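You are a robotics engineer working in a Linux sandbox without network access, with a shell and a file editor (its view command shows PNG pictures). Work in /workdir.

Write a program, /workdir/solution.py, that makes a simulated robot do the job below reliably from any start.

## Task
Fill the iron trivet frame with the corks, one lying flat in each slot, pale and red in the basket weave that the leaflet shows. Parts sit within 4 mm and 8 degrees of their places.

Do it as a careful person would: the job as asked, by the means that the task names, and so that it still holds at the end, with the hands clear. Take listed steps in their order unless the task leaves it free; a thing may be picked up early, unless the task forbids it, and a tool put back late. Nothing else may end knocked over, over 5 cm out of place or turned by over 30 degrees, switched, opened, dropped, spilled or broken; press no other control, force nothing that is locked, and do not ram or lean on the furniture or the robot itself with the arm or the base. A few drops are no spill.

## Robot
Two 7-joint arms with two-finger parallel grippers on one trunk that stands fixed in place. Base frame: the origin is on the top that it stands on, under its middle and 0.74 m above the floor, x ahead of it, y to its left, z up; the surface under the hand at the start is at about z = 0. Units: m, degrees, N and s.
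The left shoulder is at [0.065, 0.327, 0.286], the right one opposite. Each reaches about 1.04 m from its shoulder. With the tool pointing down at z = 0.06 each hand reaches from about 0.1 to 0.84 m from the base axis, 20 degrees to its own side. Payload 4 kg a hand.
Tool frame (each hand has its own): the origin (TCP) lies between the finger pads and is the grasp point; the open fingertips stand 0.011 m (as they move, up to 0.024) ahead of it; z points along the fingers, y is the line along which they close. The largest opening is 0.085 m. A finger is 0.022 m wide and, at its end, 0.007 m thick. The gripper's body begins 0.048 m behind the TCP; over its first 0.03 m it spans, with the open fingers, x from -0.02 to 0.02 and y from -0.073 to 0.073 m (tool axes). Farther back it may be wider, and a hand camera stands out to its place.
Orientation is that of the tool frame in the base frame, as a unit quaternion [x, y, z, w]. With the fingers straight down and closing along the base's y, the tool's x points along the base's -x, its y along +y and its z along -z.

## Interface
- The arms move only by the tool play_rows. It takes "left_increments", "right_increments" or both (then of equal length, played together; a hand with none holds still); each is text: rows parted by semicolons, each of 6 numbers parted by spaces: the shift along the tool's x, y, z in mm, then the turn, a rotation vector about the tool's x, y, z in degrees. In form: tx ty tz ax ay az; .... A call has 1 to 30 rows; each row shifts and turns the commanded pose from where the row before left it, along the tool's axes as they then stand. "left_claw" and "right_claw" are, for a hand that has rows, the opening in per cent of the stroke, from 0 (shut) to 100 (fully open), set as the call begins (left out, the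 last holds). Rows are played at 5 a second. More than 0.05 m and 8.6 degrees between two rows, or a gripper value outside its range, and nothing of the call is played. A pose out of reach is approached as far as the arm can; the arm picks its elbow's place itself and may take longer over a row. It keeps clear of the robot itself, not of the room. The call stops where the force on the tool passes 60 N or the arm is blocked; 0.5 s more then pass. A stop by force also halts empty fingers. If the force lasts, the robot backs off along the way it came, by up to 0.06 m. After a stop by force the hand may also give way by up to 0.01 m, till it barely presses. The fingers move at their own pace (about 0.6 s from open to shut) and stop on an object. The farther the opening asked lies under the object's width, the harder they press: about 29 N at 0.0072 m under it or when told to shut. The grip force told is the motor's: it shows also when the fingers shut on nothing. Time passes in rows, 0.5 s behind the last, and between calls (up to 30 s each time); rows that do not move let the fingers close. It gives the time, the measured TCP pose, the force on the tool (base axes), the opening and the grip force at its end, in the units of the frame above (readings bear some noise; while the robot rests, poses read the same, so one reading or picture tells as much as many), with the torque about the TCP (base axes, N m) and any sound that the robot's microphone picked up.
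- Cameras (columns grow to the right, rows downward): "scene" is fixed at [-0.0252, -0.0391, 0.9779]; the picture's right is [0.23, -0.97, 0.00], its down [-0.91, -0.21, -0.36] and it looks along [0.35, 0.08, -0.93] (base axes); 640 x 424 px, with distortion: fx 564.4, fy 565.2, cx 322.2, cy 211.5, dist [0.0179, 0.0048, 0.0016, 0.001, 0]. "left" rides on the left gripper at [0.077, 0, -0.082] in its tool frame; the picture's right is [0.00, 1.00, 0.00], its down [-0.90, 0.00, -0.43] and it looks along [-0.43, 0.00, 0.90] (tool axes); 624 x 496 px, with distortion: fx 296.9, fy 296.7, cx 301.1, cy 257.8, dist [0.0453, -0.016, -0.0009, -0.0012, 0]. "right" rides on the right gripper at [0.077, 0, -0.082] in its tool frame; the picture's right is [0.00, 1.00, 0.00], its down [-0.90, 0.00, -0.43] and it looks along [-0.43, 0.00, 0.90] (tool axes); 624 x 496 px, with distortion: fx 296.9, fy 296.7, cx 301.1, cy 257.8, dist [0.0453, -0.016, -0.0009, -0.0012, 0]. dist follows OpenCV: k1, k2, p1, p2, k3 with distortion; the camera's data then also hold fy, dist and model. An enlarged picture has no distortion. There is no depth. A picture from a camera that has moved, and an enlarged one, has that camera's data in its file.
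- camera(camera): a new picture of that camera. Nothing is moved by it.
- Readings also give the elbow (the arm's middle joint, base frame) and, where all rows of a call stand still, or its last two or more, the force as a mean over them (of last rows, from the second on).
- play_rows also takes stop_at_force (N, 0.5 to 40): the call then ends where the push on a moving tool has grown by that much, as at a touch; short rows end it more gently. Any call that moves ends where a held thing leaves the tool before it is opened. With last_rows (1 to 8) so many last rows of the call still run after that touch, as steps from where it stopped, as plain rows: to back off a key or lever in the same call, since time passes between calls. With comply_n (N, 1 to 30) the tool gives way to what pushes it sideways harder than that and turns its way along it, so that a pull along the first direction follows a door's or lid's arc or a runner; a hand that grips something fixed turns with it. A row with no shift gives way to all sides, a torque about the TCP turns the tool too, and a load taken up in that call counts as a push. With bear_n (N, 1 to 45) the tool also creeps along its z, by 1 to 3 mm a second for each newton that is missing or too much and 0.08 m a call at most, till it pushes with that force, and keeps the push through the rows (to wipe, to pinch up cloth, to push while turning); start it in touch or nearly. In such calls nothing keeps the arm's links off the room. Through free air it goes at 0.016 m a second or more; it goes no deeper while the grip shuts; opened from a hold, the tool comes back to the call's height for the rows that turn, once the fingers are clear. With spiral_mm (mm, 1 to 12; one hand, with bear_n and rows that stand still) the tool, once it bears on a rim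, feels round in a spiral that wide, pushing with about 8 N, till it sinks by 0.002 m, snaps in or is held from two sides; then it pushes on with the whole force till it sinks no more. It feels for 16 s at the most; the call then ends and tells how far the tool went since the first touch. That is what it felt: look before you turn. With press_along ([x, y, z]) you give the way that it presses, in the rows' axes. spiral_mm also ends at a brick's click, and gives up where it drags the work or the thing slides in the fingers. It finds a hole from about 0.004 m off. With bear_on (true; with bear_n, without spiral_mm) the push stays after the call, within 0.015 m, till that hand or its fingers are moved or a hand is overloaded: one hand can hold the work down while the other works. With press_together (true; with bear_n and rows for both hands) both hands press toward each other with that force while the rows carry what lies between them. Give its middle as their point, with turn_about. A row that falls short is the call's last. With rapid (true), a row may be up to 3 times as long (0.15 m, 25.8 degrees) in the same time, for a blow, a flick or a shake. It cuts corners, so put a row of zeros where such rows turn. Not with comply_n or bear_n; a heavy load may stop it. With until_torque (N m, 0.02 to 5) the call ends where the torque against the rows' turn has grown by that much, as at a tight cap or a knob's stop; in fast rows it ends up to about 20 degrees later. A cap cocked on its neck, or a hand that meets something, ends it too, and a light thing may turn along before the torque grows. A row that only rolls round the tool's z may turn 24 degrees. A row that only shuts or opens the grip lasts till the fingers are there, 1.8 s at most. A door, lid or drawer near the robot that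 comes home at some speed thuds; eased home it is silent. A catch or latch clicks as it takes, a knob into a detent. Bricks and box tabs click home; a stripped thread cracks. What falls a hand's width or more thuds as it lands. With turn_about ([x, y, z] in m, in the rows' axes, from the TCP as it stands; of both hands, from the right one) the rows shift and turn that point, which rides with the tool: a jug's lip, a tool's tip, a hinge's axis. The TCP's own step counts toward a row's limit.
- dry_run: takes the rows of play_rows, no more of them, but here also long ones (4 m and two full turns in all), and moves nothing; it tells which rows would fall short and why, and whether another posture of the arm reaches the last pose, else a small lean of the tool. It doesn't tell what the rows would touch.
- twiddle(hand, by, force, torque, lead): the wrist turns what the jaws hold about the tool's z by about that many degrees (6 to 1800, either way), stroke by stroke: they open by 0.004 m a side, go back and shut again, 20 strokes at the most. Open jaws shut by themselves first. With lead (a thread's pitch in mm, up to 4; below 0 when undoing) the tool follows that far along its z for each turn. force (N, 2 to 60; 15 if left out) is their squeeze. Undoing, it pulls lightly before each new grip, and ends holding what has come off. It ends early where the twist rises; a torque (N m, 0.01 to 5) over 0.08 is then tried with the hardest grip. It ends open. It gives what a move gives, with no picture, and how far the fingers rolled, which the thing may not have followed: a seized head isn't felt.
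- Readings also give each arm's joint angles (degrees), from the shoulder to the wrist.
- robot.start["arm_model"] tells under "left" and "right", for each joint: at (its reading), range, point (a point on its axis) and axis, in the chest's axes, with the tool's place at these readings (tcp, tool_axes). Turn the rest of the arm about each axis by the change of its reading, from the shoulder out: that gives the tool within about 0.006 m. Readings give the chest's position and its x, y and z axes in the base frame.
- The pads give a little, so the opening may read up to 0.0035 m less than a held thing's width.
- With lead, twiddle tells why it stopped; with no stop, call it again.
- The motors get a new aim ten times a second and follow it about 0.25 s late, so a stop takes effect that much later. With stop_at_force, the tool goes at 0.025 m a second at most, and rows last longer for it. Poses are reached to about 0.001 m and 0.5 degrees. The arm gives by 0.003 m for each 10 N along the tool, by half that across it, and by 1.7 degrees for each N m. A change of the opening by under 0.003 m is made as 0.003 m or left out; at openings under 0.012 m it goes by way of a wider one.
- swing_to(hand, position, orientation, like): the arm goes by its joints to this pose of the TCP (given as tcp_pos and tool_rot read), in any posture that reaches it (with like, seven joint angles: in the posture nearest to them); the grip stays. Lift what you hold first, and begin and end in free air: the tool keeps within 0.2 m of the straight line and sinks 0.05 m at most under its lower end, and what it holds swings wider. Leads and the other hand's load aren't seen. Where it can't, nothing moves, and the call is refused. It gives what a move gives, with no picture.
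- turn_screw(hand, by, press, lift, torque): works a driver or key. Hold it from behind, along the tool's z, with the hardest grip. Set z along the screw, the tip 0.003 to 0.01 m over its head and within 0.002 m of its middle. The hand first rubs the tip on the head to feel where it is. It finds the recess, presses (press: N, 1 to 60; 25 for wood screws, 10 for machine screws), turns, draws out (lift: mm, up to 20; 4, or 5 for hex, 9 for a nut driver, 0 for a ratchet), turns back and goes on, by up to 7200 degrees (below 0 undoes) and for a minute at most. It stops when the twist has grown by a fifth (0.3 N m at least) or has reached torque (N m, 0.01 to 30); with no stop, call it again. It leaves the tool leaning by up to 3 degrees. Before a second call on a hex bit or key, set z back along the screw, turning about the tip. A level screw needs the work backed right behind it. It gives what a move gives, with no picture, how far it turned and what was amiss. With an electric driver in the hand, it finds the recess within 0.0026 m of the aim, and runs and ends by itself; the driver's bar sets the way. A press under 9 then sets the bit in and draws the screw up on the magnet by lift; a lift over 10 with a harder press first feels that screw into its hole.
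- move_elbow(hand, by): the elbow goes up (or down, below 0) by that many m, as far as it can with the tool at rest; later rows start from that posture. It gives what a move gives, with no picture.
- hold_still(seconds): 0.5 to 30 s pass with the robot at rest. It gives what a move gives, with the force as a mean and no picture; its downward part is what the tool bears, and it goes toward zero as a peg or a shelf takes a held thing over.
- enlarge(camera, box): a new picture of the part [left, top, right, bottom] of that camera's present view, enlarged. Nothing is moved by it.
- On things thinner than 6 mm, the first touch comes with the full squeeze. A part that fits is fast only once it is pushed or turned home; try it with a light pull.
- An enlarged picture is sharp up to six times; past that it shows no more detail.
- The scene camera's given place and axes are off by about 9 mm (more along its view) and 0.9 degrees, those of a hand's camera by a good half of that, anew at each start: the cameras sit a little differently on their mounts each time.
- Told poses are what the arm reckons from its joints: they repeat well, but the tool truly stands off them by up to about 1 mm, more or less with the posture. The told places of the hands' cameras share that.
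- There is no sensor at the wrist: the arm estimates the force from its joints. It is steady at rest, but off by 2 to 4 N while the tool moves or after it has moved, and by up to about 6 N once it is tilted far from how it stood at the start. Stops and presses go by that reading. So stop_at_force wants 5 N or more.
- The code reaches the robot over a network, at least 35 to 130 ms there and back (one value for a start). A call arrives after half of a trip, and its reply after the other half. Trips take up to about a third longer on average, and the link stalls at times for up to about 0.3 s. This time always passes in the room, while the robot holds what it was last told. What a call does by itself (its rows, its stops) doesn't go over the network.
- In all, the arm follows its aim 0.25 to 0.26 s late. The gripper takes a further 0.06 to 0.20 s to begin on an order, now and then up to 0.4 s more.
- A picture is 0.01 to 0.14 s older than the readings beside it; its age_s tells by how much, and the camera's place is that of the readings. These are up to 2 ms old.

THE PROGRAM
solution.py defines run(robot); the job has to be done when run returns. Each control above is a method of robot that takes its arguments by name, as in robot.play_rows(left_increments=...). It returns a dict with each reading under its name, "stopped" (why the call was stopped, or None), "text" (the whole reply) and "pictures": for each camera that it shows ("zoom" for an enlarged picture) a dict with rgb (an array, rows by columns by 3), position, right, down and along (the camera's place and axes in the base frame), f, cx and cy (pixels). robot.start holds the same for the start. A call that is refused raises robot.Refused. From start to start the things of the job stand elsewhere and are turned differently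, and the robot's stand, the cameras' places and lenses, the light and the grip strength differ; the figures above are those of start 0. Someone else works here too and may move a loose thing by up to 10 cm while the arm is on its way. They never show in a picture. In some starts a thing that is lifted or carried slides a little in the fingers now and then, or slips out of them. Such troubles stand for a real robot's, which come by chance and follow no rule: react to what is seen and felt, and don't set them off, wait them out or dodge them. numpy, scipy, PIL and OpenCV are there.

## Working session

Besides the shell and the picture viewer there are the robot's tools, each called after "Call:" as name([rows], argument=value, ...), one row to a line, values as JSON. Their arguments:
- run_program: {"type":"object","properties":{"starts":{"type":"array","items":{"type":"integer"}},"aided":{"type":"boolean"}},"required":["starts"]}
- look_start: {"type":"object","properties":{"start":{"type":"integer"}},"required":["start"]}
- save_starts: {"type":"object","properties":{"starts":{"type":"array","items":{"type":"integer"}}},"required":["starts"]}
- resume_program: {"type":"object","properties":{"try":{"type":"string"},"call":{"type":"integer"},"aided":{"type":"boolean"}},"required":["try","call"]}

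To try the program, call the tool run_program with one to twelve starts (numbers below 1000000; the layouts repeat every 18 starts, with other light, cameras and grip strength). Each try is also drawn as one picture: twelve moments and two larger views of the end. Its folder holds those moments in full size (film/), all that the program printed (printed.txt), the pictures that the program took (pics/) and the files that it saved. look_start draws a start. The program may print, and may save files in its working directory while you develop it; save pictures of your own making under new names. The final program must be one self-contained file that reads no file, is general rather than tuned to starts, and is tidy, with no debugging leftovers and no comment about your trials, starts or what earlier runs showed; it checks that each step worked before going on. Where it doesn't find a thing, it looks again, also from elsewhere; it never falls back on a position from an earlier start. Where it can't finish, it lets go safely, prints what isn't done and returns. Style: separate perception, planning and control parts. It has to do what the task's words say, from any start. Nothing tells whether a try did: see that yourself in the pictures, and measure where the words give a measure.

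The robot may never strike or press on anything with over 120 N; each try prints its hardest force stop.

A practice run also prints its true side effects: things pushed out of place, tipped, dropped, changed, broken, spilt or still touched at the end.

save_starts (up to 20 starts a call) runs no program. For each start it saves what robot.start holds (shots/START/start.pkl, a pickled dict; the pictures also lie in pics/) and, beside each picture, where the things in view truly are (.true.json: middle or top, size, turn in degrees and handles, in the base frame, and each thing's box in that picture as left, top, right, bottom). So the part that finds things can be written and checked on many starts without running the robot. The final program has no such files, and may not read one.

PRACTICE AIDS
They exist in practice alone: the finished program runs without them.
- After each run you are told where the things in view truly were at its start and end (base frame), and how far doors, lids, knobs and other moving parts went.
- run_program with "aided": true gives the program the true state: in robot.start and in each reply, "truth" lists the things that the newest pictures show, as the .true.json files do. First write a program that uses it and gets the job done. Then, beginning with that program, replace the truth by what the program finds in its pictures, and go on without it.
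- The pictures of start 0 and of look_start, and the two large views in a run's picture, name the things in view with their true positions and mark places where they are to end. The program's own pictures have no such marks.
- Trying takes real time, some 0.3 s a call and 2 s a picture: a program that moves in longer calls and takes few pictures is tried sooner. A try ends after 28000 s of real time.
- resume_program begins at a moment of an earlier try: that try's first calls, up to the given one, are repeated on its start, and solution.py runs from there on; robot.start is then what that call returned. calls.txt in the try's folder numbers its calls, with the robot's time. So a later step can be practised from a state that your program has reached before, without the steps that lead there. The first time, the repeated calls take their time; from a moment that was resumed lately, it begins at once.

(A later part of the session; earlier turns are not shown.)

Call:
run_program(starts=[0,3], aided=true)

```text
start 0: the program ran to its end; ended at 819 s after 467 calls; force stops 0; side effects: none; picture: runs/008_start0/film.png
truly, at the start (base frame, m): iron trivet frame middle [0.283, 0.046, 0.01], turned 90.0 degrees; pale cork middle [0.189, 0.289, 0.016], turned 87.0 degrees; pale cork middle [0.338, -0.221, 0.016], turned 5.0 degrees; wine-dyed cork middle [0.193, 0.213, 0.016], turned 93.0 degrees; wine-dyed cork middle [0.337, 0.221, 0.016], turned 108.0 degrees; pale cork middle [0.256, 0.369, 0.016], turned 102.0 degrees; pale cork middle [0.258, -0.153, 0.016], turned 111.0 degrees; wine-dyed cork middle [0.184, 0.365, 0.016], turned 85.0 degrees; wine-dyed cork middle [0.265, 0.217, 0.016], turned 7.0 degrees; pale cork middle [0.261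, 0.293, 0.016], turned -10.0 degrees; pale cork middle [0.275, -0.304, 0.016], turned 7.0 degrees; wine-dyed cork middle [0.203, -0.312, 0.016], turned 95.0 degrees; wine-dyed cork middle [0.346, -0.296, 0.016], turned 100.0 degrees; pale cork middle [0.267, -0.228, 0.016], turned 7.0 degrees; pale cork middle [0.328, 0.373, 0.016], turned -4.0 degrees; wine-dyed cork middle [0.195, -0.236, 0.016], turned -8.0 degrees
truly, at the end (base frame, m): iron trivet frame middle [0.283, 0.046, 0.01], turned 90.0 degrees; pale cork middle [0.269, 0.046, 0.02], turned 0.0 degrees; pale cork middle [0.323, -0.005, 0.02], turned 0.0 degrees; wine-dyed cork middle [0.283, 0.085, 0.02], turned 90.0 degrees; wine-dyed cork middle [0.334, 0.059, 0.02], turned 90.0 degrees; pale cork middle [0.347, 0.098, 0.02], turned 2.0 degrees; pale cork middle [0.245, -0.006, 0.02], turned -178.0 degrees; wine-dyed cork middle [0.232, 0.058, 0.02], turned 90.0 degrees; wine-dyed cork middle [0.334, 0.034, 0.02], turned -89.0 degrees; pale cork middle [0.348, -0.005, 0.02], turned 0.0 degrees; pale cork middle [0.218, 0.098, 0.02], turned 0.0 degrees; wine-dyed cork middle [0.232, 0.033, 0.02], turned -90.0 degrees; wine-dyed cork middle [0.282, 0.008, 0.02], turned 90.0 degrees; pale cork middle [0.321, 0.099, 0.02], turned 0.0 degrees; pale cork middle [0.244, 0.098, 0.02], turned 0.0 degrees; wine-dyed cork middle [0.282, 0.11, 0.02], turned 91.0 degrees
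Setback: refused: it found no way there; nothing moved.
Setback: refused: it found no way there; nothing moved.
Setback: refused: it found no way there; nothing moved.
Setback: the cork is not where it was seen.
Setback: refused: it found no way there; nothing moved.
Setback: refused: it found no way there; nothing moved.
Setback: the cork is not where it was seen.
Setback: the cork is not where it was seen.
Setback: the cork is not where it was seen.
Done: a cork lies flat in each slot.
TRUTH worst mm/deg [1.4 2. ] n 15 clock 819.1

start 3: the program ran to its end; ended at 580 s after 369 calls; force stops 0; side effects: none; picture: runs/008_start3/film.png
truly, at the start (base frame, m): iron trivet frame middle [0.325, 0.501, 0.01], turned -90.0 degrees; pale cork middle [0.191, 0.807, 0.016], turned 64.0 degrees; pale cork middle [0.334, 0.266, 0.016], turned 4.0 degrees; wine-dyed cork middle [0.166, 0.735, 0.016], turned 71.0 degrees; wine-dyed cork middle [0.303, 0.688, 0.016], turned 86.0 degrees; pale cork middle [0.284, 0.856, 0.016], turned 80.0 degrees; pale cork middle [0.254, 0.335, 0.016], turned 111.0 degrees; wine-dyed cork middle [0.216, 0.879, 0.016], turned 62.0 degrees; wine-dyed cork middle [0.234, 0.712, 0.016], turned -16.0 degrees; pale cork middle [0.259, 0.784, 0.016], turned -33.0 degrees; pale cork middle [0.27, 0.183, 0.016], turned 6.0 degrees; wine-dyed cork middle [0.198, 0.176, 0.016], turned 95.0 degrees; wine-dyed cork middle [0.342, 0.191, 0.016], turned 100.0 degrees; pale cork middle [0.262, 0.259, 0.016], turned 6.0 degrees; pale cork middle [0.352, 0.832, 0.016], turned -27.0 degrees; wine-dyed cork middle [0.191, 0.251, 0.016], turned -9.0 degrees
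truly, at the end (base frame, m): iron trivet frame middle [0.325, 0.501, 0.01], turned -90.0 degrees; pale cork middle [0.363, 0.553, 0.02], turned 0.0 degrees; pale cork middle [0.338, 0.501, 0.02], turned 179.0 degrees; wine-dyed cork middle [0.272, 0.514, 0.02], turned -90.0 degrees; wine-dyed cork middle [0.377, 0.488, 0.02], turned 90.0 degrees; pale cork middle [0.363, 0.449, 0.02], turned 0.0 degrees; pale cork middle [0.26, 0.45, 0.02], turned 180.0 degrees; wine-dyed cork middle [0.325, 0.436, 0.02], turned -90.0 degrees; wine-dyed cork middle [0.273, 0.488, 0.02], turned -90.0 degrees; pale cork middle [0.389, 0.45, 0.02], turned -180.0 degrees; pale cork middle [0.286, 0.553, 0.02], turned 0.0 degrees; wine-dyed cork middle [0.326, 0.539, 0.02], turned -90.0 degrees; wine-dyed cork middle [0.325, 0.462, 0.02], turned 91.0 degrees; pale cork middle [0.285, 0.45, 0.02], turned -180.0 degrees; pale cork middle [0.39, 0.552, 0.02], turned 0.0 degrees; wine-dyed cork middle [0.325, 0.565, 0.02], turned -92.0 degrees
Setback: the cork is not seen lying flat in its slot.
Setback: the cork is not where it was seen.
Done: a cork lies flat in each slot.
TRUTH worst mm/deg [1.4 2. ] n 15 clock 579.8
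```

```bash
cd /workdir; ls runs | tail; cat runs/008_start0/log.txt | head -150; wc -l src/*.py dev/tail.py
```

```text
003_start0
004_start8
005_start8
006_start1
006_start12
006_start13
006_start14
006_start3
008_start0
008_start3
   0.0 SURVEY ()
   2.5 PARK left
  17.9    pic 0 look_from<survey
  21.5    pic 1 look_from<_overviews
  21.5 STATE frame [291.1  48.   90.3] filled 0 covered set() trays [array([269., 293.,   3.]), array([ 273., -223.,    6.])] boards [array([488., 527.,  -2., 447.]), array([468., 102.,  -4., 221.])] loose Counter({'pale': 13, 'red': 7}) [('pale', array([ 125., -291.,   11.]), 103, 0, np.float64(0.67)), ('pale', array([454., 969.,  11.]), 66, 0, np.float64(0.65)), ('pale', array([436., 838.,  11.]), 90, 0, np.float64(0.65))]
  27.7    pic 2 look_from<calibrate
  31.4    pic 3 look_from<calibrate
  34.8    pic 4 look_from<calibrate
  34.8 CAL (array([ -4.9,  -8.6, -10.2]), [-0.35, 0.5, -1.17], Frame(x=np.float64(0.2829397667090098), y=np.float64(0.04649893988171684), yaw=np.float64(91.5443517069394)))
  39.3    pic 5 look_again<pick
  39.3 PICK right pale [261. 293.  16.] ends pos [261. 293.  36.] yaw -9 lean 0 off [ 0.  0. 20.] cost 0.0 sup 1.00 err [-0.1  0.2  0.1]
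  50.0    pic 6 measure_load<seat
  52.0    pic 7 measure_load<seat
  53.5   letgo pos [349.  -5.  46.] yaw 1 lean -0 inhand [-0.   0.4 19.2] z 27.2 w 0.046 F [0.5, -0.5, -0.2]
  56.0    pic 8 seat<g
  56.0 SEATED (0, 0, -1) (array([1., 0., 0.]), 90)
  60.3    pic 9 look_again<pick
  60.3 PICK right pale [ 339. -220.   16.] ends pos [ 339. -220.   36.] yaw 6 lean 0 off [ 0.  0. 20.] cost 0.7 sup 1.00 err [0.7 0.8 0. ]
  69.4    pic 10 measure_load<seat
  71.4    pic 11 measure_load<seat
  72.8   letgo pos [323.  -5.  46.] yaw 1 lean -0 inhand [ 0.5  0.5 18.6] z 27.5 w 0.046 F [0.2, 2.7, 0.2]
  75.2    pic 12 seat<g
  75.2 SEATED (0, 0, 1) (array([ 1., -1.,  0.]), 90)
  79.1    pic 13 look_again<pick
  79.1 PICK right red [265. 218.  16.] ends pos [265. 218.  36.] yaw 8 lean 0 off [ 0.  0. 20.] cost 0.0 sup 1.00 err [ 0.1  0.6 -0.1]
  89.8    pic 14 measure_load<seat
  91.9    pic 15 measure_load<seat
  93.3   letgo pos [335.  33.  46.] yaw -89 lean 0 inhand [ 0.3  0.1 18.6] z 26.7 w 0.046 F [-0.5, 1.1, -0.7]
  95.6    pic 16 seat<g
  95.6 SEATED (0, 1, -1) (array([ 1., -1.,  0.]), 90)
  99.7    pic 17 look_again<pick
  99.7 PICK right red [337. 221.  16.] ends pos [337. 221.  36.] yaw -71 lean 0 off [ 0.  0. 20.] cost 0.0 sup 0.88 err [0.2 0.2 0. ]
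 108.9    pic 18 measure_load<seat
 111.0    pic 19 measure_load<seat
 112.5   letgo pos [335.  57.  45.] yaw -89 lean 0 inhand [ 0.8  0.1 17.8] z 27.1 w 0.046 F [-1.9, 0.5, -0.2]
 114.8    pic 20 seat<g
 114.8 SEATED (0, 1, 1) (array([1., 0., 0.]), 90)
 119.8    pic 21 look_again<pick
 119.8 PICK right pale [257. 369.  16.] ends pos [258. 366.  36.] yaw -77 lean 10 off [ 0.  0. 20.] cost 0.3 sup 1.00 err [ 0.9 -0.   0.1]
 130.6    pic 22 measure_load<seat
 132.4    pic 23 measure_load<seat
 133.9   letgo pos [346.  99.  52.] yaw -179 lean -0 inhand [ 1.5  0.3 18.7] z 33.6 w 0.046 F [0.1, -0.9, 0.3]
 136.2    pic 24 seat<g
 136.2 SEATED (0, 2, -1) (array([0., 1., 0.]), 90)
 140.8    pic 25 look_again<pick
 140.8 PICK right pale [ 267. -229.   16.] ends pos [ 270. -228.   36.] yaw -172 lean -10 off [-0.  0. 20.] cost 0.7 sup 1.00 err [-0.3 -0.9  0.1]
 151.6    pic 26 measure_load<seat
 153.4    pic 27 measure_load<seat
 154.9   letgo pos [321.  98.  53.] yaw -178 lean -0 inhand [-0.5  0.5 19.6] z 32.6 w 0.046 F [0.1, -1.2, -1.3]
 157.2    pic 28 seat<g
 157.2 SEATED (0, 2, 1) (array([1., 1., 0.]), 90)
 161.8    pic 29 look_again<pick
 161.8 PICK right red [333. 297.  16.] ends pos [333. 297.  36.] yaw -170 lean 0 off [-0. -0. 20.] cost 0.0 sup 0.98 err False
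 172.4    pic 30 measure_load<seat
 174.3    pic 31 measure_load<seat
 175.7   letgo pos [284. -19.  53.] yaw -89 lean 0 inhand [-0.1  0.1 18.8] z 33.7 w 0.046 F [-0.7, 0.4, 0.3]
 178.0    pic 32 seat<g
 178.0 SEATED (1, 0, -1) None
 184.0    pic 33 look_again<pick
 184.0 PICK right red [ 347. -296.   16.] ends pos [ 347. -300.   36.] yaw -78 lean 10 off [-0. -0. 20.] cost 0.7 sup 0.98 err [ 0.7 -0.3 -0. ]
 194.9    pic 34 measure_load<seat
 196.7    pic 35 measure_load<seat
 198.2   letgo pos [283.   6.  52.] yaw -88 lean 0 inhand [ 1.2  0.  18.8] z 33.6 w 0.0464 F [0.0, 0.5, 1.0]
 200.5    pic 36 seat<g
 200.5 SEATED (1, 0, 1) (array([ 1., -1.,  0.]), 90)
 207.1    pic 37 look_again<pick
 207.1 PICK right pale [ 330. -145.   16.] ends pos [ 330. -145.   36.] yaw 173 lean 0 off [ 0. -0. 20.] cost 0.3 sup 1.00 err False
 216.2    pic 38 measure_load<seat
 218.1    pic 39 measure_load<seat
 219.5   letgo pos [296.  46.  53.] yaw -178 lean -0 inhand [-0.2  0.4 18.6] z 34.0 w 0.0464 F [-0.5, -0.1, -0.3]
 221.8    pic 40 seat<g
 221.8 SEATED (1, 1, -1) None
 227.4    pic 41 look_again<pick
 227.4 PICK right pale [189. 289.  16.] ends pos [189. 289.  38.] yaw -92 lean 0 off [ 0.  0. 22.] cost 1.0 sup 0.98 err [-0.1  0.2  0.1]
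 238.0    pic 42 measure_load<seat
 239.8    pic 43 measure_load<seat
 241.3   letgo pos [269.  46.  53.] yaw -179 lean -0 inhand [-0.1  0.5 21.2] z 31.3 w 0.046 F [1.2, 0.5, -1.8]
 243.6    pic 44 seat<g
 243.6 SEATED (1, 1, 1) (array([-0.,  1.,  0.]), 90)
 248.8    pic 45 look_again<pick
 248.8 PICK right red [194. 213.  16.] ends pos [194. 213.  36.] yaw -86 lean 0 off [-0. -0. 20.] cost 1.2 sup 0.92 err [ 0.6 -0.1 -0.1]
 258.1    pic 46 measure_load<seat
 259.9    pic 47 measure_load<seat
 261.4   letgo pos [283.  84.  53.] yaw -89 lean -0 inhand [ 1.1  0.  19. ] z 33.3 w 0.0464 F [-0.1, 0.8, 0.5]
 263.7    pic 48 seat<g
 263.7 SEATED (1, 2, -1) (array([ 0., -0.,  0.]), 90)
 263.7   swing failed pos [183. 365. 108.] yaw -94 lean 0 [79.9 68.8  0.  24.8 -0.  86.3  5.8] [60.1 33.4 -2.1 97.3  1.5 49.2 28.3] refused: it found no way there; nothing moved
 265.5   swing failed pos [183. 365. 108.] yaw -94 lean 0 [79.9 68.8  0.  24.8 -0.  86.3  5.8] [59.4 27.3 -2.9 90.7  1.5 61.9 28.4] refused: it found no way there; nothing moved
 265.5 PRINT Setback: refused: it found no way there; nothing moved.
 265.5 INSPECT_FRAME ()
 272.8    pic 49 look_from<_stereo_views
 275.3    pic 50 look_from<_stereo_views
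 275.3 STATE frame [282.1  46.7  91.5] filled 11 covered set() trays [array([269., 293.,   3.]), array([ 273., -223.,    6.])] boards [array([488., 527.,  -2., 447.]), array([468., 102.,  -4., 221.])] loose Counter({'pale': 7, 'red': 3}) [('pale', array([ 125., -291.,   11.]), 103, 0, np.float64(0.67)), ('pale', array([454., 969.,  11.]), 66, 0, np.float64(0.65)), ('pale', array([436., 838.,  11.]), 90, 0, np.float64(0.65))]
 283.4    pic 51 look_again<pick
 283.4 PICK right red [ 195. -235.   16.] ends pos [ 205. -237.   33.] yaw -8 lean 30 off [ 0. -0. 20.] cost 1.8 sup 0.96 err [ 0.4  0.5 -0. ]
 294.1    pic 52 measure_load<seat
 296.0    pic 53 measure_load<seat
 297.4   letgo pos [283. 110.  53.] yaw -89 lean -0 inhand [ 1.3  0.  18.2] z 34.6 w 0.046 F [1.0, 0.3, -1.0]
 299.7    pic 54 seat<g
 299.7 SEATED (1, 2, 1) (array([1., 1., 0.]), 90)
 303.7    pic 55 look_again<pick
 303.7 PICK right pale [ 259. -153.   16.] ends pos [ 257. -150.   36.] yaw -68 lean -10 off [ 0. -0. 20.] cost 0.8 sup 0.98 err [ 0.7  0.2 -0. ]
 314.4    pic 56 measure_load<seat
 316.7    pic 57 measure_load<seat
 318.2   letgo pos [244.  -6.  47.] yaw 1 lean -0 inhand [-0.2  0.4 19.7] z 26.9 w 0.046 F [-1.8, -0.3, -1.2]
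 320.5    pic 58 seat<g
 320.5 SEATED (2, 0, -1) (array([-0., -1.,  0.]), 90)
 326.7    pic 59 look_again<pick
 326.7 PICK right pale [ 187. -161.   16.] ends pos [ 187. -154.   35.] yaw -91 lean -20 off [ 0.  0. 20.] cost 2.5 sup 0.96 err False
 337.2    pic 60 measure_load<seat
 339.2    pic 61 measure_load<seat
 340.8   letgo pos [219.  -6.  46.] yaw -179 lean -0 inhand [-0.4  0.5 19.7] z 26.7 w 0.0464 F [-0.1, -1.5, -1.3]
 343.1    pic 62 seat<g
 343.1 SEATED (2, 0, 1) None
 351.7    pic 63 look_again<pick
 369.8    pic 64 look_again<pick
 374.4    pic 65 look_again<pick
 374.4 PICK right red [ 205. -312.   16.] ends pos [ 206. -326.   30.] yaw -84 lean 45 off [-0. -0. 20.] cost 3.6 sup 1.00 err [1.6 0.2 0.1]
 380.6   cannot follow pos [231.  33.  40.] yaw -88 lean 0
 380.6   cannot follow pos [231.  33.  40.] yaw -88 lean 0
 386.3    pic 66 measure_load<seat
 388.1    pic 67 measure_load<seat
 389.6   letgo pos [232.  34.  53.] yaw 90 lean -0 inhand [ 1.4  0.5 18.8] z 34.1 w 0.046 F [-0.4, -0.2, -1.0]
 391.9    pic 68 seat<g
 391.9 SEATED (2, 1, -1) (array([-1., -0.,  0.]), 90)
 408.1   swing failed pos [183. 361. 110.] yaw 86 lean -10 [  88.2   58.2   23.3   52.4  -23.8   63.2 -162.1] [  81.    21.5   22.4  103.2   -9.8   57.1 -144.1] refused: it found no way there; nothing moved
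 408.1 PRINT Setback: refused: it found no way there; nothing moved.
 408.1 INSPECT_FRAME ()
 411.2    pic 69 look_from<_stereo_views
 413.8    pic 70 look_from<_stereo_views
 413.8 STATE frame [282.7  45.   91.5] filled 15 covered set() trays [array([269., 293.,   3.]), array([ 273., -223.,    6.])] boards [array([488., 527.,  -2., 447.]), array([468., 102.,  -4., 221.])] loose Counter({'pale': 4, 'red': 1}) [('pale', array([454., 969.,  11.]), 66, 0, np.float64(0.65)), ('pale', array([436., 838.,  11.]), 90, 0, np.float64(0.65))]
 413.8   swing failed pos [183. 365. 108.] yaw -94 lean 0 [79.9 68.8  0.  24.8 -0.  86.3  5.8] [  65.7   40.6    0.6   68.9    9.2   82.1 -142.4] refused: it found no way there; nothing moved
 419.7   swing failed pos [183. 365. 108.] yaw -94 lean 0 [79.9 68.8  0.  24.8 -0.  86.3  5.8] [  65.8   37.8    1.2   59.1    8.9   94.5 -139.9] refused: it found no way there; nothing moved
 419.7 PRINT Setback: refused: it found no way there; nothing moved.
 419.7 INSPECT_FRAME ()
 432.9    pic 71 look_from<_stereo_views
 435.4    pic 72 look_from<_stereo_views
 435.4 STATE frame [282.8  47.7  91.5] filled 15 covered set() trays [array([269., 293.,   3.]), array([ 273., -223.,    6.])] boards [array([488., 527.,  -2., 447.]), array([468., 102.,  -4., 221.])] loose Counter({'pale': 6, 'red': 1}) [('pale', array([335.,  87.,  39.]), 0, 4, np.float64(0.64)), ('pale', array([337.,   9.,  37.]), 0, 3, np.float64(0.61)), ('pale', array([454., 969.,  11.]), 66, 0, np.float64(0.65)), ('pale', array([436., 838.,  11.]), 90, 0, np.float64(0.65))]
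 444.4    pic 73 look_again<pick
 444.4 PRINT Setback: the cork is not where it was seen.
 445.4 INSPECT_FRAME ()
 452.3    pic 74 look_from<_stereo_views
 454.8    pic 75 look_from<_stereo_views
 454.8 STATE frame [282.1  46.7  91.5] filled 14 covered {(1, 1, 1)} trays [array([269., 293.,   3.]), array([ 273., -223.,    6.])] boards [array([488., 527.,  -2., 447.]), array([468., 102.,  -4., 221.])] loose Counter({'pale': 4, 'red': 1}) [('pale', array([454., 969.,  11.]), 66, 0, np.float64(0.65)), ('pale', array([436., 838.,  11.]), 90, 0, np.float64(0.65))]
 454.8   swing failed pos [183. 361. 110.] yaw 86 lean -10 [  88.2   58.2   23.3   52.4  -23.8   63.2 -162.1] [ 40.4  29.9  -3.2  89.   -9.   72.5 140.3] refused: it found no way there; nothing moved
 454.8   swing failed pos [183. 361. 190.] yaw 86 lean -10 [  87.3   54.6   23.6   44.6  -21.8   73.9 -164.6] [ 40.4  29.9  -3.2  89.   -9.   72.5 140.3] refused: it found no way there; nothing moved
 459.8   swing failed pos [183. 361. 110.] yaw 86 lean -10 [  88.2   58.2   23.3   52.4  -23.8   63.2 -162.1] [ 42.4  25.5   0.1  80.4 -10.   85.4 139.6] refused: it found no way there; nothing moved
 459.8 PRINT Setback: refused: it found no way there; nothing moved.
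 459.8 INSPECT_FRAME ()
 475.8    pic 76 look_from<_stereo_views
  277 src/p0_model.py
  594 src/p1_perception.py
  357 src/p2_planning.py
  550 src/p3_control.py
   83 dev/tail.py
 1861 total
```

```bash
cd /workdir; cat src/p0_model.py src/p2_planning.py
```

```text
"""Fill the iron trivet frame with corks in the basket weave that the leaflet shows.

Each cork is gripped by its flat ends, so that the jaws centre it lengthwise, where
the slots are tight. The hand cameras are first calibrated on the frame. Above the
slot, cork and frame are measured in one picture, and every step is checked.

Parts: the model of the things, perception, planning, control.
Lengths are in metres and angles in degrees, in the base frame unless noted.
"""
from collections import Counter
from contextlib import suppress
from dataclasses import dataclass, field, replace
from functools import partial
from itertools import cycle, islice, product

import cv2
import numpy as np
from scipy.ndimage import gaussian_filter1d
from scipy.optimize import least_squares
from scipy.spatial.transform import Rotation

# ======================================================================================
# Model: the things and the hand
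# ======================================================================================

CORK_RADIUS = 0.011
CORK_HALF = 0.023
CORK_BEVEL = 0.0012
PAD_GIVE = 0.0006  # how much of each end a pad hides

FRAME_HALF = 0.084
FRAME_TOP = 0.019
FRAME_FEET = 0.006
CELL_PITCH = 0.052
SEAT_HEIGHT = 0.020  # of the axis of a cork that lies in a slot

TRAY_HALF = 0.122
TRAY_FLOOR = 0.005
TRAY_RIM = 0.014

BOARD_WIDTH = 0.42  # the leaflet stands on a board that leans back
BOARD_TOP = 0.28
BOARD_LEAN = 26.0

# The leaflet's weave: three rows of three cells, two corks in each. Pale corks lie
# along the rows and red ones across them. The leaflet fills it row by row.
WEAVE = (("pale", "red", "pale"), ("red", "pale", "red"), ("pale", "red", "pale"))
SLOTS = [(row, cell, side) for row in range(3) for cell in range(3) for side in (-1, 1)]

STROKE = 0.085
PAD_THICKNESS = 0.0075
CAMERA_PLACE = np.array([0.077, 0.0, -0.082])  # in the tool frame
CAMERA_TILT = 25.5
UP = np.array([0.0, 0.0, 1.0])


def turn(axis, degrees):
    """Rotation matrix about the axis "x", "y" or "z"; degrees may be an array."""
    angle = np.radians(degrees)
    k = "xyz".index(axis)
    i, j = (k + 1) % 3, (k + 2) % 3
    matrix = np.zeros(np.shape(angle) + (3, 3))
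    matrix[..., k, k] = 1.0
    matrix[..., i, i] = matrix[..., j, j] = np.cos(angle)
    matrix[..., j, i] = np.sin(angle)
    matrix[..., i, j] = -np.sin(angle)
    return matrix


def wrap(degrees, period=360.0):
    return (degrees + period / 2) % period - period / 2


def unit(vectors):
    return vectors / np.maximum(np.linalg.norm(vectors, axis=-1, keepdims=True), 1e-12)


def heading(vector):
    return np.degrees(np.arctan2(vector[1], vector[0]))


def box_points(xs, ys, zs):
    return np.array([(x, y, z) for x in xs for y in ys for z in zs], float)


def fingertip_reach(opening):
    """How far the fingertips stand ahead of the TCP: they swing on parallel links."""
    link, spread = 0.0567, 0.0371 - (STROKE - opening) / 2
    return np.sqrt(link**2 - spread**2) - 0.0319


def slot_colour(slot):
    return WEAVE[slot[0]][slot[1]]


@dataclass
class Pose:
    position: np.ndarray
    axes: np.ndarray

    def to_base(self, points):
        return points @ self.axes.T + self.position

    def to_local(self, points):
        return (points - self.position) @ self.axes

    def carrying(self, other):
        """The pose in the base frame of one that is given in this frame."""
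        return Pose(self.to_base(other.position), self.axes @ other.axes)

    def inverse(self):
        return Pose(-self.position @ self.axes, self.axes.T)

    def shifted(self, by):
        return Pose(self.position + by, self.axes)

    def gap_to(self, other):
        """The distance and the angle between two poses."""
        angle = Rotation.from_matrix(self.axes.T @ other.axes).magnitude()
        return np.linalg.norm(self.position - other.position), np.degrees(angle)


@dataclass(eq=False)
class Cork:
    colour: str
    centre: np.ndarray
    yaw: float  # heading of its axis
    tilt: float = 0.0  # rise of its axis
    support: float = 0.0  # share of its outline that the pictures bear out
    failures: Counter = field(default_factory=Counter)  # of each way to grip it where it lies

    @classmethod
    def at(cls, colour, pose):
        axis = pose.axes[:, 0]
        return cls(colour, pose.position, heading(axis), np.degrees(np.arcsin(axis[2])))

    @property
    def pose(self):
        return Pose(self.centre, turn("z", self.yaw) @ turn("y", -self.tilt))

    @property
    def axis(self):
        return self.pose.axes[:, 0]

    def gap_to(self, other):
        """The distance between the middles and the angle between the axes."""
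        angle = np.degrees(np.arccos(min(1.0, abs(self.axis @ other.axis))))
        return np.linalg.norm(self.centre - other.centre), angle

    def is_near(self, other, distance, angle):
        apart, turned = self.gap_to(other)
        return self.colour == other.colour and apart < distance and turned < angle

    def overlaps(self, other):
        along = np.linspace(-0.013, 0.013, 7)[:, None]
        mine, theirs = self.centre + along * self.axis, other.centre + along * other.axis
        return np.linalg.norm(mine[:, None] - theirs, axis=-1).min() < 0.016

    def height_at(self, points, margin):
        """The height of its upper side, widened by margin, at points; 0 beside it."""
        along, across, _ = ((points - self.centre) @ turn("z", self.yaw)).T
        across = np.maximum(np.abs(across) - margin, 0.0)
        sine, cosine = np.sin(np.radians(self.tilt)), np.cos(np.radians(self.tilt))
        extent = CORK_HALF * cosine + CORK_RADIUS * abs(sine) + margin
        bulge = np.sqrt(np.maximum(CORK_RADIUS**2 - across**2, 0.0))
        top = self.centre[2] + np.clip(along / cosine, -CORK_HALF, CORK_HALF) * sine + bulge
        return np.where((np.abs(along) < extent) & (across < CORK_RADIUS), top, 0.0)


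@dataclass
class Square:
    """Something square that lies on the table: a tray or the frame."""

    x: float
    y: float
    yaw: float

    @property
    def pose(self):
        return Pose(np.array([self.x, self.y, 0.0]), turn("z", self.yaw))

    def reach_of(self, points):
        """Half the side of the smallest square about the middle that holds each point."""
        return np.abs(self.pose.to_local(points)[..., :2]).max(axis=-1)


class Frame(Square):
    """The trivet frame; its yaw is the heading of the rows."""

    def seat(self, slot):
        """The cork that belongs in a slot, lying in its place."""
        row, cell, side = slot
        pale = slot_colour(slot) == "pale"
        place = np.array([(cell - 1) * CELL_PITCH, (row - 1) * CELL_PITCH, SEAT_HEIGHT])
        place[1 if pale else 0] += side * CELL_PITCH / 4
        return Cork(slot_colour(slot), self.pose.to_base(place), self.yaw + (0 if pale else 90))

    def turned_toward(self, yaw):
        """The same frame, which looks alike from both ends, with its yaw nearest to yaw."""
        return Frame(self.x, self.y, yaw + wrap(self.yaw - yaw, 180))


@dataclass
class Board:
    """A leaning board. Its pose lies in the middle of its foot, with x pointing into it."""

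    foot: Pose
    half_width: float

    def distance(self, points):
        depth, along, height = np.moveaxis(self.foot.to_local(points), -1, 0)
        lean = np.radians(BOARD_LEAN)
        ahead = height * np.sin(lean) - depth * np.cos(lean)
        outside = np.stack([ahead, np.abs(along) - self.half_width, height - BOARD_TOP])
        return np.linalg.norm(np.maximum(outside, 0.0), axis=0)


@dataclass
class World:
    """What is known of the table."""

    frame: Frame = None
    trays: list = field(default_factory=list)
    boards: list = field(default_factory=list)
    loose: list = field(default_factory=list)  # corks that are neither seated nor held
    filled: set = field(default_factory=set)
    covered: set = field(default_factory=set)  # slots that are neither filled nor seen empty

    def seated(self):
        return [self.frame.seat(slot) for slot in self.filled]

    def slot_of(self, cork):
        """The slot in which a cork lies as it should, or None."""
        return next((s for s in SLOTS if cork.is_near(self.frame.seat(s), 0.0035, 5)), None)

    def is_print(self, eye, point):
        """Whether what seems to lie at a point is really a picture on a board before it."""
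        sight = np.linspace(point, eye, 60)
        return any(board.distance(sight).min() == 0 for board in self.boards)

    def add_board(self, new):
        """Note a board; of two sightings of the same one, the more definite is kept."""
        for i, old in enumerate(self.boards):
            depth, along, _ = old.foot.to_local(new.foot.position)
            if abs(depth) < 0.04 and abs(along) < BOARD_WIDTH * 0.8:
                self.boards[i] = min(old, new, key=lambda board: board.half_width)
                return
        self.boards.append(new)

    def is_on_frame(self, cork):
        return self.frame is not None and self.frame.reach_of(cork.centre) < FRAME_HALF + 0.005

    def lies_flat(self, cork):
        low = cork.centre[2] < TRAY_FLOOR + CORK_RADIUS + 0.004
        return low and abs(cork.tilt) < 7 and not self.is_on_frame(cork)

    def ground(self, points, without=None):
        """The height of whatever is under each point, apart from the cork without."""
        height = np.where(self.frame.reach_of(points) < FRAME_HALF + 0.001, FRAME_TOP, 0.0)
        for tray in self.trays:
            inward = TRAY_HALF - tray.reach_of(points)
            level = np.where(inward < 0.008, TRAY_RIM, TRAY_FLOOR)
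            height = np.maximum(height, np.where(inward > -0.002, level, 0.0))
        for cork in self.loose + self.seated():
            if cork is not without and np.linalg.norm(cork.centre - points.mean(axis=0)) < 0.12:
                height = np.maximum(height, cork.height_at(points, 0.001))
        return height

    def take_in(self, found, was_in_sight):
        """Let newly found corks stand for the known ones that were in sight."""
        for new, old in product(found, self.loose):
            if new.is_near(old, 0.006, 10):
                new.failures = old.failures
        unseen = [c for c in self.loose if not was_in_sight(c)]
        self.loose = found + [c for c in unseen if not any(c.overlaps(new) for new in found)]


# ======================================================================================
# Planning
# ======================================================================================

SIDE = {"left": 1, "right": -1}
LEFT_SHOULDER = np.array([0.06, 0.33, 0.2858])
UPPER_ARM, FOREARM, WRIST_TO_TCP = 0.4208, 0.3143, 0.3095
JOINT_LIMITS = np.array([175, 126, 175, 145, 175, 117, 175.0])
ELBOW_SWIVELS = np.arange(-40, 41, 10.0)
FINGERS_DOWN = np.diag([-1.0, 1.0, -1.0])

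# Balls that enclose the hand, its camera and the wrist: x, y, z in the tool frame, radius.
HAND_BALLS = np.array(
    [(0, y, 0.006, 0.018) for y in (-0.03, 0.03)]
    + [(0, y, -0.058, 0.026) for y in (-0.048, 0.048)]
    + [(0, 0, z, 0.05) for z in (-0.11, -0.16, -0.21, -0.26, -0.31)]
    + [(0.08, 0, -0.095, 0.036)]
)
BOARD_MARGIN = 0.008
SWING_FLOOR = 0.055  # no part of the hand goes lower than this while the arm swings
HOVER = 0.07
LEAST_DROP = 0.007  # a cork is let go this far over its seat, where the slot is still roomy
CHANGE_OF_ARMS = 4.0  # in units of posture cost


# ---- the arms ------------------------------------------------------------------------


def shoulder_of(hand):
    return LEFT_SHOULDER * (1, SIDE[hand], 1)


def tool_pose(hand, joints):
    q = joints * np.array([-SIDE[hand], 1, SIDE[hand], 1, SIDE[hand], 1, SIDE[hand]])
    upper = turn("z", q[0]) @ turn("y", q[1]) @ turn("z", q[2])
    fore = upper @ turn("y", q[3])
    tool = fore @ turn("z", q[4]) @ turn("y", q[5]) @ turn("z", q[6] + 180)
    arm = UPPER_ARM * upper[:, 2] + FOREARM * fore[:, 2] + WRIST_TO_TCP * tool[:, 2]
    return Pose(shoulder_of(hand) + arm, tool)


def zyz_angles(matrices):
    first = np.arctan2(matrices[:, 1, 2], matrices[:, 0, 2])
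    last = np.arctan2(matrices[:, 2, 1], -matrices[:, 2, 0])
    return np.degrees([first, np.arccos(np.clip(matrices[:, 2, 2], -1, 1)), last]).T


def posture(hand, pose):
    """The cost and joint angles of the easiest elbow-up posture; inf if out of reach."""
    reach = pose.position - WRIST_TO_TCP * pose.axes[:, 2] - shoulder_of(hand)
    span, line = np.linalg.norm(reach), unit(reach)
    along = (UPPER_ARM**2 - FOREARM**2 + span**2) / (2 * span)
    if along >= UPPER_ARM:
        return np.inf, None
    above, swivel = unit(UP - line * line[2]), np.radians(ELBOW_SWIVELS)[:, None]
    outward = np.cos(swivel) * above + np.sin(swivel) * np.cross(line, above)
    elbow = along * line + np.sqrt(UPPER_ARM**2 - along**2) * outward
    upper, fore = unit(elbow), unit(reach - elbow)
    hinge = unit(np.cross(upper, fore))
    upper_axes, fore_axes = (np.stack([np.cross(hinge, z), hinge, z], -1) for z in (upper, fore))

    shoulder = zyz_angles(upper_axes)
    leans_back = np.abs(shoulder[:, 2:]) > 90
    shoulder = np.where(leans_back, shoulder * (1, -1, 1) + (180, 0, 180), shoulder)
    bend = np.degrees(np.arccos((upper * fore).sum(axis=1)))
    wrist = zyz_angles(fore_axes.transpose(0, 2, 1) @ pose.axes @ turn("z", 180))
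    side = SIDE[hand]
    joints = wrap(np.c_[shoulder * (-side, 1, side), bend, wrist * (side, 1, side)])

    margins = np.delete(JOINT_LIMITS - np.abs(joints), 3, axis=1)
    cost = np.abs(ELBOW_SWIVELS) / 30 + np.maximum(0, 35 - margins).sum(axis=1) / 15
    cost += np.maximum(0, bend - 139) / 3 + np.maximum(0, 35 - bend) / 10
    cost += np.maximum(0, 22 - joints[:, 5]) / 10
    cost[(margins.min(axis=1) < 10) | (bend > JOINT_LIMITS[3] - 2.5) | (bend < 15)] = np.inf
    return cost.min(), joints[cost.argmin()]


def clears_boards(world, pose):
    centres, radii = pose.to_base(HAND_BALLS[:, :3]), HAND_BALLS[:, 3]
    return all((board.distance(centres) > radii + BOARD_MARGIN).all() for board in world.boards)


def pose_cost(world, hand, pose):
    """Like posture, and inf where the hand would come too near a board."""
    return posture(hand, pose) if clears_boards(world, pose) else (np.inf, None)


def lowest_point(pose):
    return (pose.to_base(HAND_BALLS[:, :3])[:, 2] - HAND_BALLS[:, 3]).min()


def swing_routes(world, hand, joints, goal):
    """Lists of poses with joint angles that lead to the goal and keep clear of the room."""
    here = tool_pose(hand, joints)
    for first, last in ((0, 0), (0, 0.08), (0.08, 0), (0.08, 0.08), (0.16, 0.16), (0.25, 0.25)):
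        raised = [pose.shifted(by * UP) for pose, by in ((here, first), (goal, last)) if by]
        costs, postures = zip(*(posture(hand, pose) for pose in raised + [goal]))
        if np.isfinite(costs).all():
            legs = zip((joints,) + postures, postures)
            passed = [tool_pose(hand, q) for a, b in legs for q in np.linspace(a, b, 25)[2:]]
            floor = min(SWING_FLOOR, lowest_point(here), lowest_point(goal) - 0.005)
            if all(clears_boards(world, p) and lowest_point(p) > floor for p in passed):
                yield list(zip(raised + [goal], postures))


def rows_through(start, way, step, turn_step):
    """Increments along the tool's axes that lead through poses, in straight lines."""
    rows = []
    for goal in way:
        distance, angle = start.gap_to(goal)
        count = int(np.ceil(max(1, distance / step, angle / turn_step)))
        shift = (goal.position - start.position) / count * 1000
        twist = Rotation.from_matrix(start.axes.T @ goal.axes).as_rotvec(degrees=True) / count
        for k in range(count):
            axes = start.axes @ Rotation.from_rotvec(k * twist, degrees=True).as_matrix()
            rows.append(" ".join(f"{value:.3f}" for value in np.r_[shift @ axes, twist]))
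        start = goal
    return rows


# ---- where to look from --------------------------------------------------------------


def look_pose(spot, yaw, distance, lean=15.0):
    """A pose from which a spot shows a little above the picture's middle, clear of the fingers."""
    axes = turn("z", yaw) @ FINGERS_DOWN @ turn("y", lean)
    sight = axes @ turn("y", -15.0) @ UP
    return Pose(np.array([spot[0], spot[1], 0.0]) - distance * sight - axes @ CAMERA_PLACE, axes)


def easiest(world, hand, choices):
    """Of (extra cost, poses) choices, the cheapest with its cost; no poses if none is in reach."""
    rated = [
        (extra + sum(pose_cost(world, hand, pose)[0] for pose in poses) / len(poses), poses)
        for extra, poses in choices
    ]
    return min([(np.inf, [])] + rated, key=lambda choice: choice[0])


def overview_choices(spot, distance):
    return [(abs(yaw) / 15, [look_pose(spot, yaw, distance)]) for yaw in range(-90, 91, 15)]


def stereo_choices(spot, wanted_yaw):
    """Pairs of poses side by side over a spot."""
    choices = []
    for yaw in range(-135, 136, 15):
        middle = look_pose(spot, yaw, 0.3)
        pair = [middle.shifted(side * 0.05 * middle.axes[:, 1]) for side in (1, -1)]
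        choices.append((abs(yaw - wanted_yaw) / 30, pair))
    return choices


def calibration_choices(frame):
    """Sets of poses that show the frame from different sides, heights and slants."""
    shots = ((0, 0.27, 15), (45, 0.35, 22), (90, 0.24, 0))
    choices = []
    for first, way in product(range(-90, 91, 30), (1, -1)):
        poses = [look_pose((frame.x, frame.y), first + way * a, d, lean) for a, d, lean in shots]
        choices.append((abs(first + way * 45) / 90, poses))
    return choices


def search_spots(world):
    """Spots to look at for missing corks, the likeliest first."""
    grid = product((0.16, 0.36), world.frame.y + np.arange(-0.5, 0.51, 0.2))
    nearest_first = sorted(grid, key=lambda spot: abs(spot[1] - world.frame.y))
    return [(tray.x, tray.y) for tray in world.trays] + nearest_first


# ---- grips ---------------------------------------------------------------------------


@dataclass(frozen=True)
class Hold:
    """A way to hold a cork."""

    width: float
    openings: tuple  # to come down with, the roomiest first
    depths: tuple  # how far the fingertips pass the cork's axis, the best first
    turns: tuple  # of the hand against the cork
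    shifts: tuple  # along the cork
    cost: float


BY_ENDS = Hold(2 * CORK_HALF, (0.059, 0.053), (0.002, 0.0, -0.002, -0.004), (90, -90), (0,), 0)
BY_SIDES = Hold(2 * CORK_RADIUS, (0.036, 0.029), (0.005, 0.002), (0, 180), (0, -0.013, 0.013), 12)
RELEASE_GAP = 0.0058  # how far the jaws open to let go
PUSH_OPENING = 0.059
PICK_LEANS = (-20, -10, 0, 10, 20, 30, 38, 45)
PLACE_LEANS = (-10, 0, 10, 20, 30, 40)


@dataclass
class Grip:
    hand: str
    cork: Cork
    hold: Hold
    turned: float
    pose: Pose
    opening: float
    cost: float

    @property
    def kind(self):
        """What tells this grip from others that are worth a try when it has failed."""
        return self.hand, self.hold, self.turned


def hand_at(cork, turned, lean, offset):
    """The pose at which the cork's middle has the given offset in the tool frame."""
    axes = cork.pose.axes @ turn("z", turned) @ FINGERS_DOWN @ turn("y", lean)
    return Pose(cork.centre - axes @ offset, axes)


def finger_clearance(world, pose, width, opening, without=None):
    """How far the fingers stay above things while they move between width and opening."""
    edges, outer = np.linspace(-0.011, 0.011, 5), opening / 2 + PAD_THICKNESS
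    tip = fingertip_reach(width)
    finger = np.r_[
        box_points(edges, np.linspace(width / 2 + 0.002, outer, 5), (tip, tip - 0.012)),
        box_points(edges, (outer + 0.007,), (tip - 0.025,)),
        box_points(edges * 1.6, (outer + 0.012, outer + 0.024), (tip - 0.048,)),
    ]
    points = pose.to_base(np.r_[finger, finger * (1, -1, 1)])
    return (points[:, 2] - world.ground(points, without)).min()


def lean_cost(lean):
    return abs(lean) * (0.06 if lean < 0 else 0.03)


def best_grip(world, hand, joints, cork):
    """The cheapest grip on a cork that leaves room for the fingers, or None."""
    grips = []
    for hold in (BY_ENDS, BY_SIDES):
        for turned, lean in product(hold.turns, PICK_LEANS):
            tip = fingertip_reach(hold.width)
            cost, q = pose_cost(world, hand, hand_at(cork, turned, lean, (0, 0, tip)))
            if not np.isfinite(cost):
                continue
            cost += hold.cost + lean_cost(lean) + np.abs(q - joints).max() / 200
            for depth, opening, shift in product(hold.depths, hold.openings, hold.shifts):
                pose = hand_at(cork, turned, lean, (shift, 0, tip - depth))
                if finger_clearance(world, pose, hold.width, opening, cork) > 0.001:
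                    cramped = 500 * (hold.depths[0] - depth) + 200 * (hold.openings[0] - opening)
                    grip = Grip(hand, cork, hold, turned, pose, opening, cost + cramped)
                    grip.cost += 4 * cork.failures[grip.kind]
                    grips.append(grip)
                    break
        if grips and not cork.failures:
            break
    for grip in sorted(grips, key=lambda g: g.cost):
        if np.isfinite(pose_cost(world, hand, grip.pose.shifted(HOVER * UP))[0]):
            return grip
    return None


def place_poses(world, hand, target, hold, offset, joints=None):
    """Poses that hold a cork at a target, the easiest first, coming from some joint angles."""
    rated = []
    for turned, lean in product(hold.turns, PLACE_LEANS):
        pose = hand_at(target, turned, lean, offset)
        cost, q = pose_cost(world, hand, pose)
        if np.isfinite(cost + pose_cost(world, hand, pose.shifted(HOVER * UP))[0]):
            travel = 0.0 if joints is None else np.abs(q - joints).max() / 200
            rated.append((cost + 3 * lean_cost(lean) + travel, pose))
    return [pose for _, pose in sorted(rated, key=lambda option: option[0])]


def release_pose(world, aim, cork, slot):
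    """The aim, corrected so that the held cork is right over a slot, as low as the fingers can go."""
    seat = world.frame.seat(slot)
    twist = turn("z", wrap(seat.yaw - cork.yaw, 180))
    seated = Pose(seat.centre + twist @ (aim.position - cork.centre), twist @ aim.axes)
    spare = finger_clearance(world, seated, BY_ENDS.width, BY_ENDS.width + RELEASE_GAP)
    return seated.shifted(max(LEAST_DROP, 0.0008 - spare) * UP)


def carry_height(world):
    """The height at which a carried cork's axis passes over everything."""
    tops = [c.centre[2] + CORK_HALF * abs(c.axis[2]) + CORK_RADIUS for c in world.loose]
    return max(tops + [SEAT_HEIGHT + CORK_RADIUS]) + CORK_RADIUS + 0.014


def level_ways(world, start, goal, offset):
    """Ways that take the held point in a straight line while the hand turns either way round."""
    ends = start.to_base(offset), goal.to_base(offset)
    nearer = wrap(heading(goal.axes[:, 1]) - heading(start.axes[:, 1]))
    for swivel in (nearer, nearer - np.copysign(360, nearer)):
        rest = Rotation.from_matrix(start.axes.T @ turn("z", -swivel) @ goal.axes)
        way = []
        for share in np.linspace(0, 1, 9)[1:]:
            tipped = start.axes @ Rotation.from_rotvec(share * rest.as_rotvec()).as_matrix()
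            axes = turn("z", share * swivel) @ tipped
            way.append(Pose(ends[0] + share * (ends[1] - ends[0]) - axes @ offset, axes))
        if all(clears_boards(world, pose) for pose in way):
            yield way


def resting_places(world, cork):
    """Free places on the trays for a held cork, the nearest first."""
    grid = box_points(*[(-0.065, 0, 0.065)] * 2, [TRAY_FLOOR + CORK_RADIUS])
    spots = [spot for tray in world.trays for spot in tray.pose.to_base(grid)]
    free = [s for s in spots if all(np.linalg.norm(s - c.centre) > 0.058 for c in world.loose)]
    free.sort(key=lambda spot: np.linalg.norm(spot - cork.centre))
    return [Cork(cork.colour, spot, cork.yaw) for spot in free]


# ---- what to do next -----------------------------------------------------------------


def caught_slot(world, cork):
    """The slot in which a cork lies with one end up on the wall, if it is one of its colour."""
    for slot in set(SLOTS) - world.filled:
        seat = world.frame.seat(slot)
        along, across, above = seat.pose.to_local(cork.centre)
        if abs(along) < 0.018 and abs(across) < 0.005 and above < 0.009:
            if cork.is_near(seat, 0.02, 28) and abs(cork.tilt) > 5:
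                return slot
    return None


def push_poses(world, hand, cork, slot):
    """Two poses between which a finger pushes a caught cork's raised end into the slot."""
    seat, opening = world.frame.seat(slot), PUSH_OPENING
    outward = seat.axis * np.sign(seat.axis @ cork.axis * cork.tilt)
    raised_end = (cork.centre - seat.centre) @ outward + CORK_HALF
    offset = np.array([0, 0, fingertip_reach(opening)])
    for pose in place_poses(world, hand, seat, BY_ENDS, offset):
        stops = (raised_end + 0.006, CORK_HALF - 0.0015)
        poses = [pose.shifted((stop - opening / 2) * outward) for stop in stops]
        spare = min(finger_clearance(world, p, opening, opening, cork) for p in poses)
        return [p.shifted(max(0.001 - spare, 0.005) * UP) for p in poses]
    return None


def next_transfer(world, postures, working_hand):
    """The next grip and the slot that the cork goes to, or None.

    Corks that lie astray on the frame come first. Otherwise the slots are taken in the
    leaflet's order, each with the cork that is easiest to fetch.
    """
    strays = [cork for cork in world.loose if world.is_on_frame(cork)]
    free = [slot for slot in SLOTS if slot not in world.filled | world.covered]
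    tries = [(slot, strays) for slot in free + sorted(world.covered)]
    for slot, corks in tries + [(slot, world.loose) for slot in free]:
        grips = []
        for hand, joints in postures.items():
            if place_poses(world, hand, world.frame.seat(slot), BY_ENDS, (0, 0, 0.02)):
                fitting = [cork for cork in corks if cork.colour == slot_colour(slot)]
                grips += filter(None, (best_grip(world, hand, joints, c) for c in fitting))
        if grips:
            return min(grips, key=lambda g: g.cost + CHANGE_OF_ARMS * (g.hand != working_hand)), slot
    return None
```

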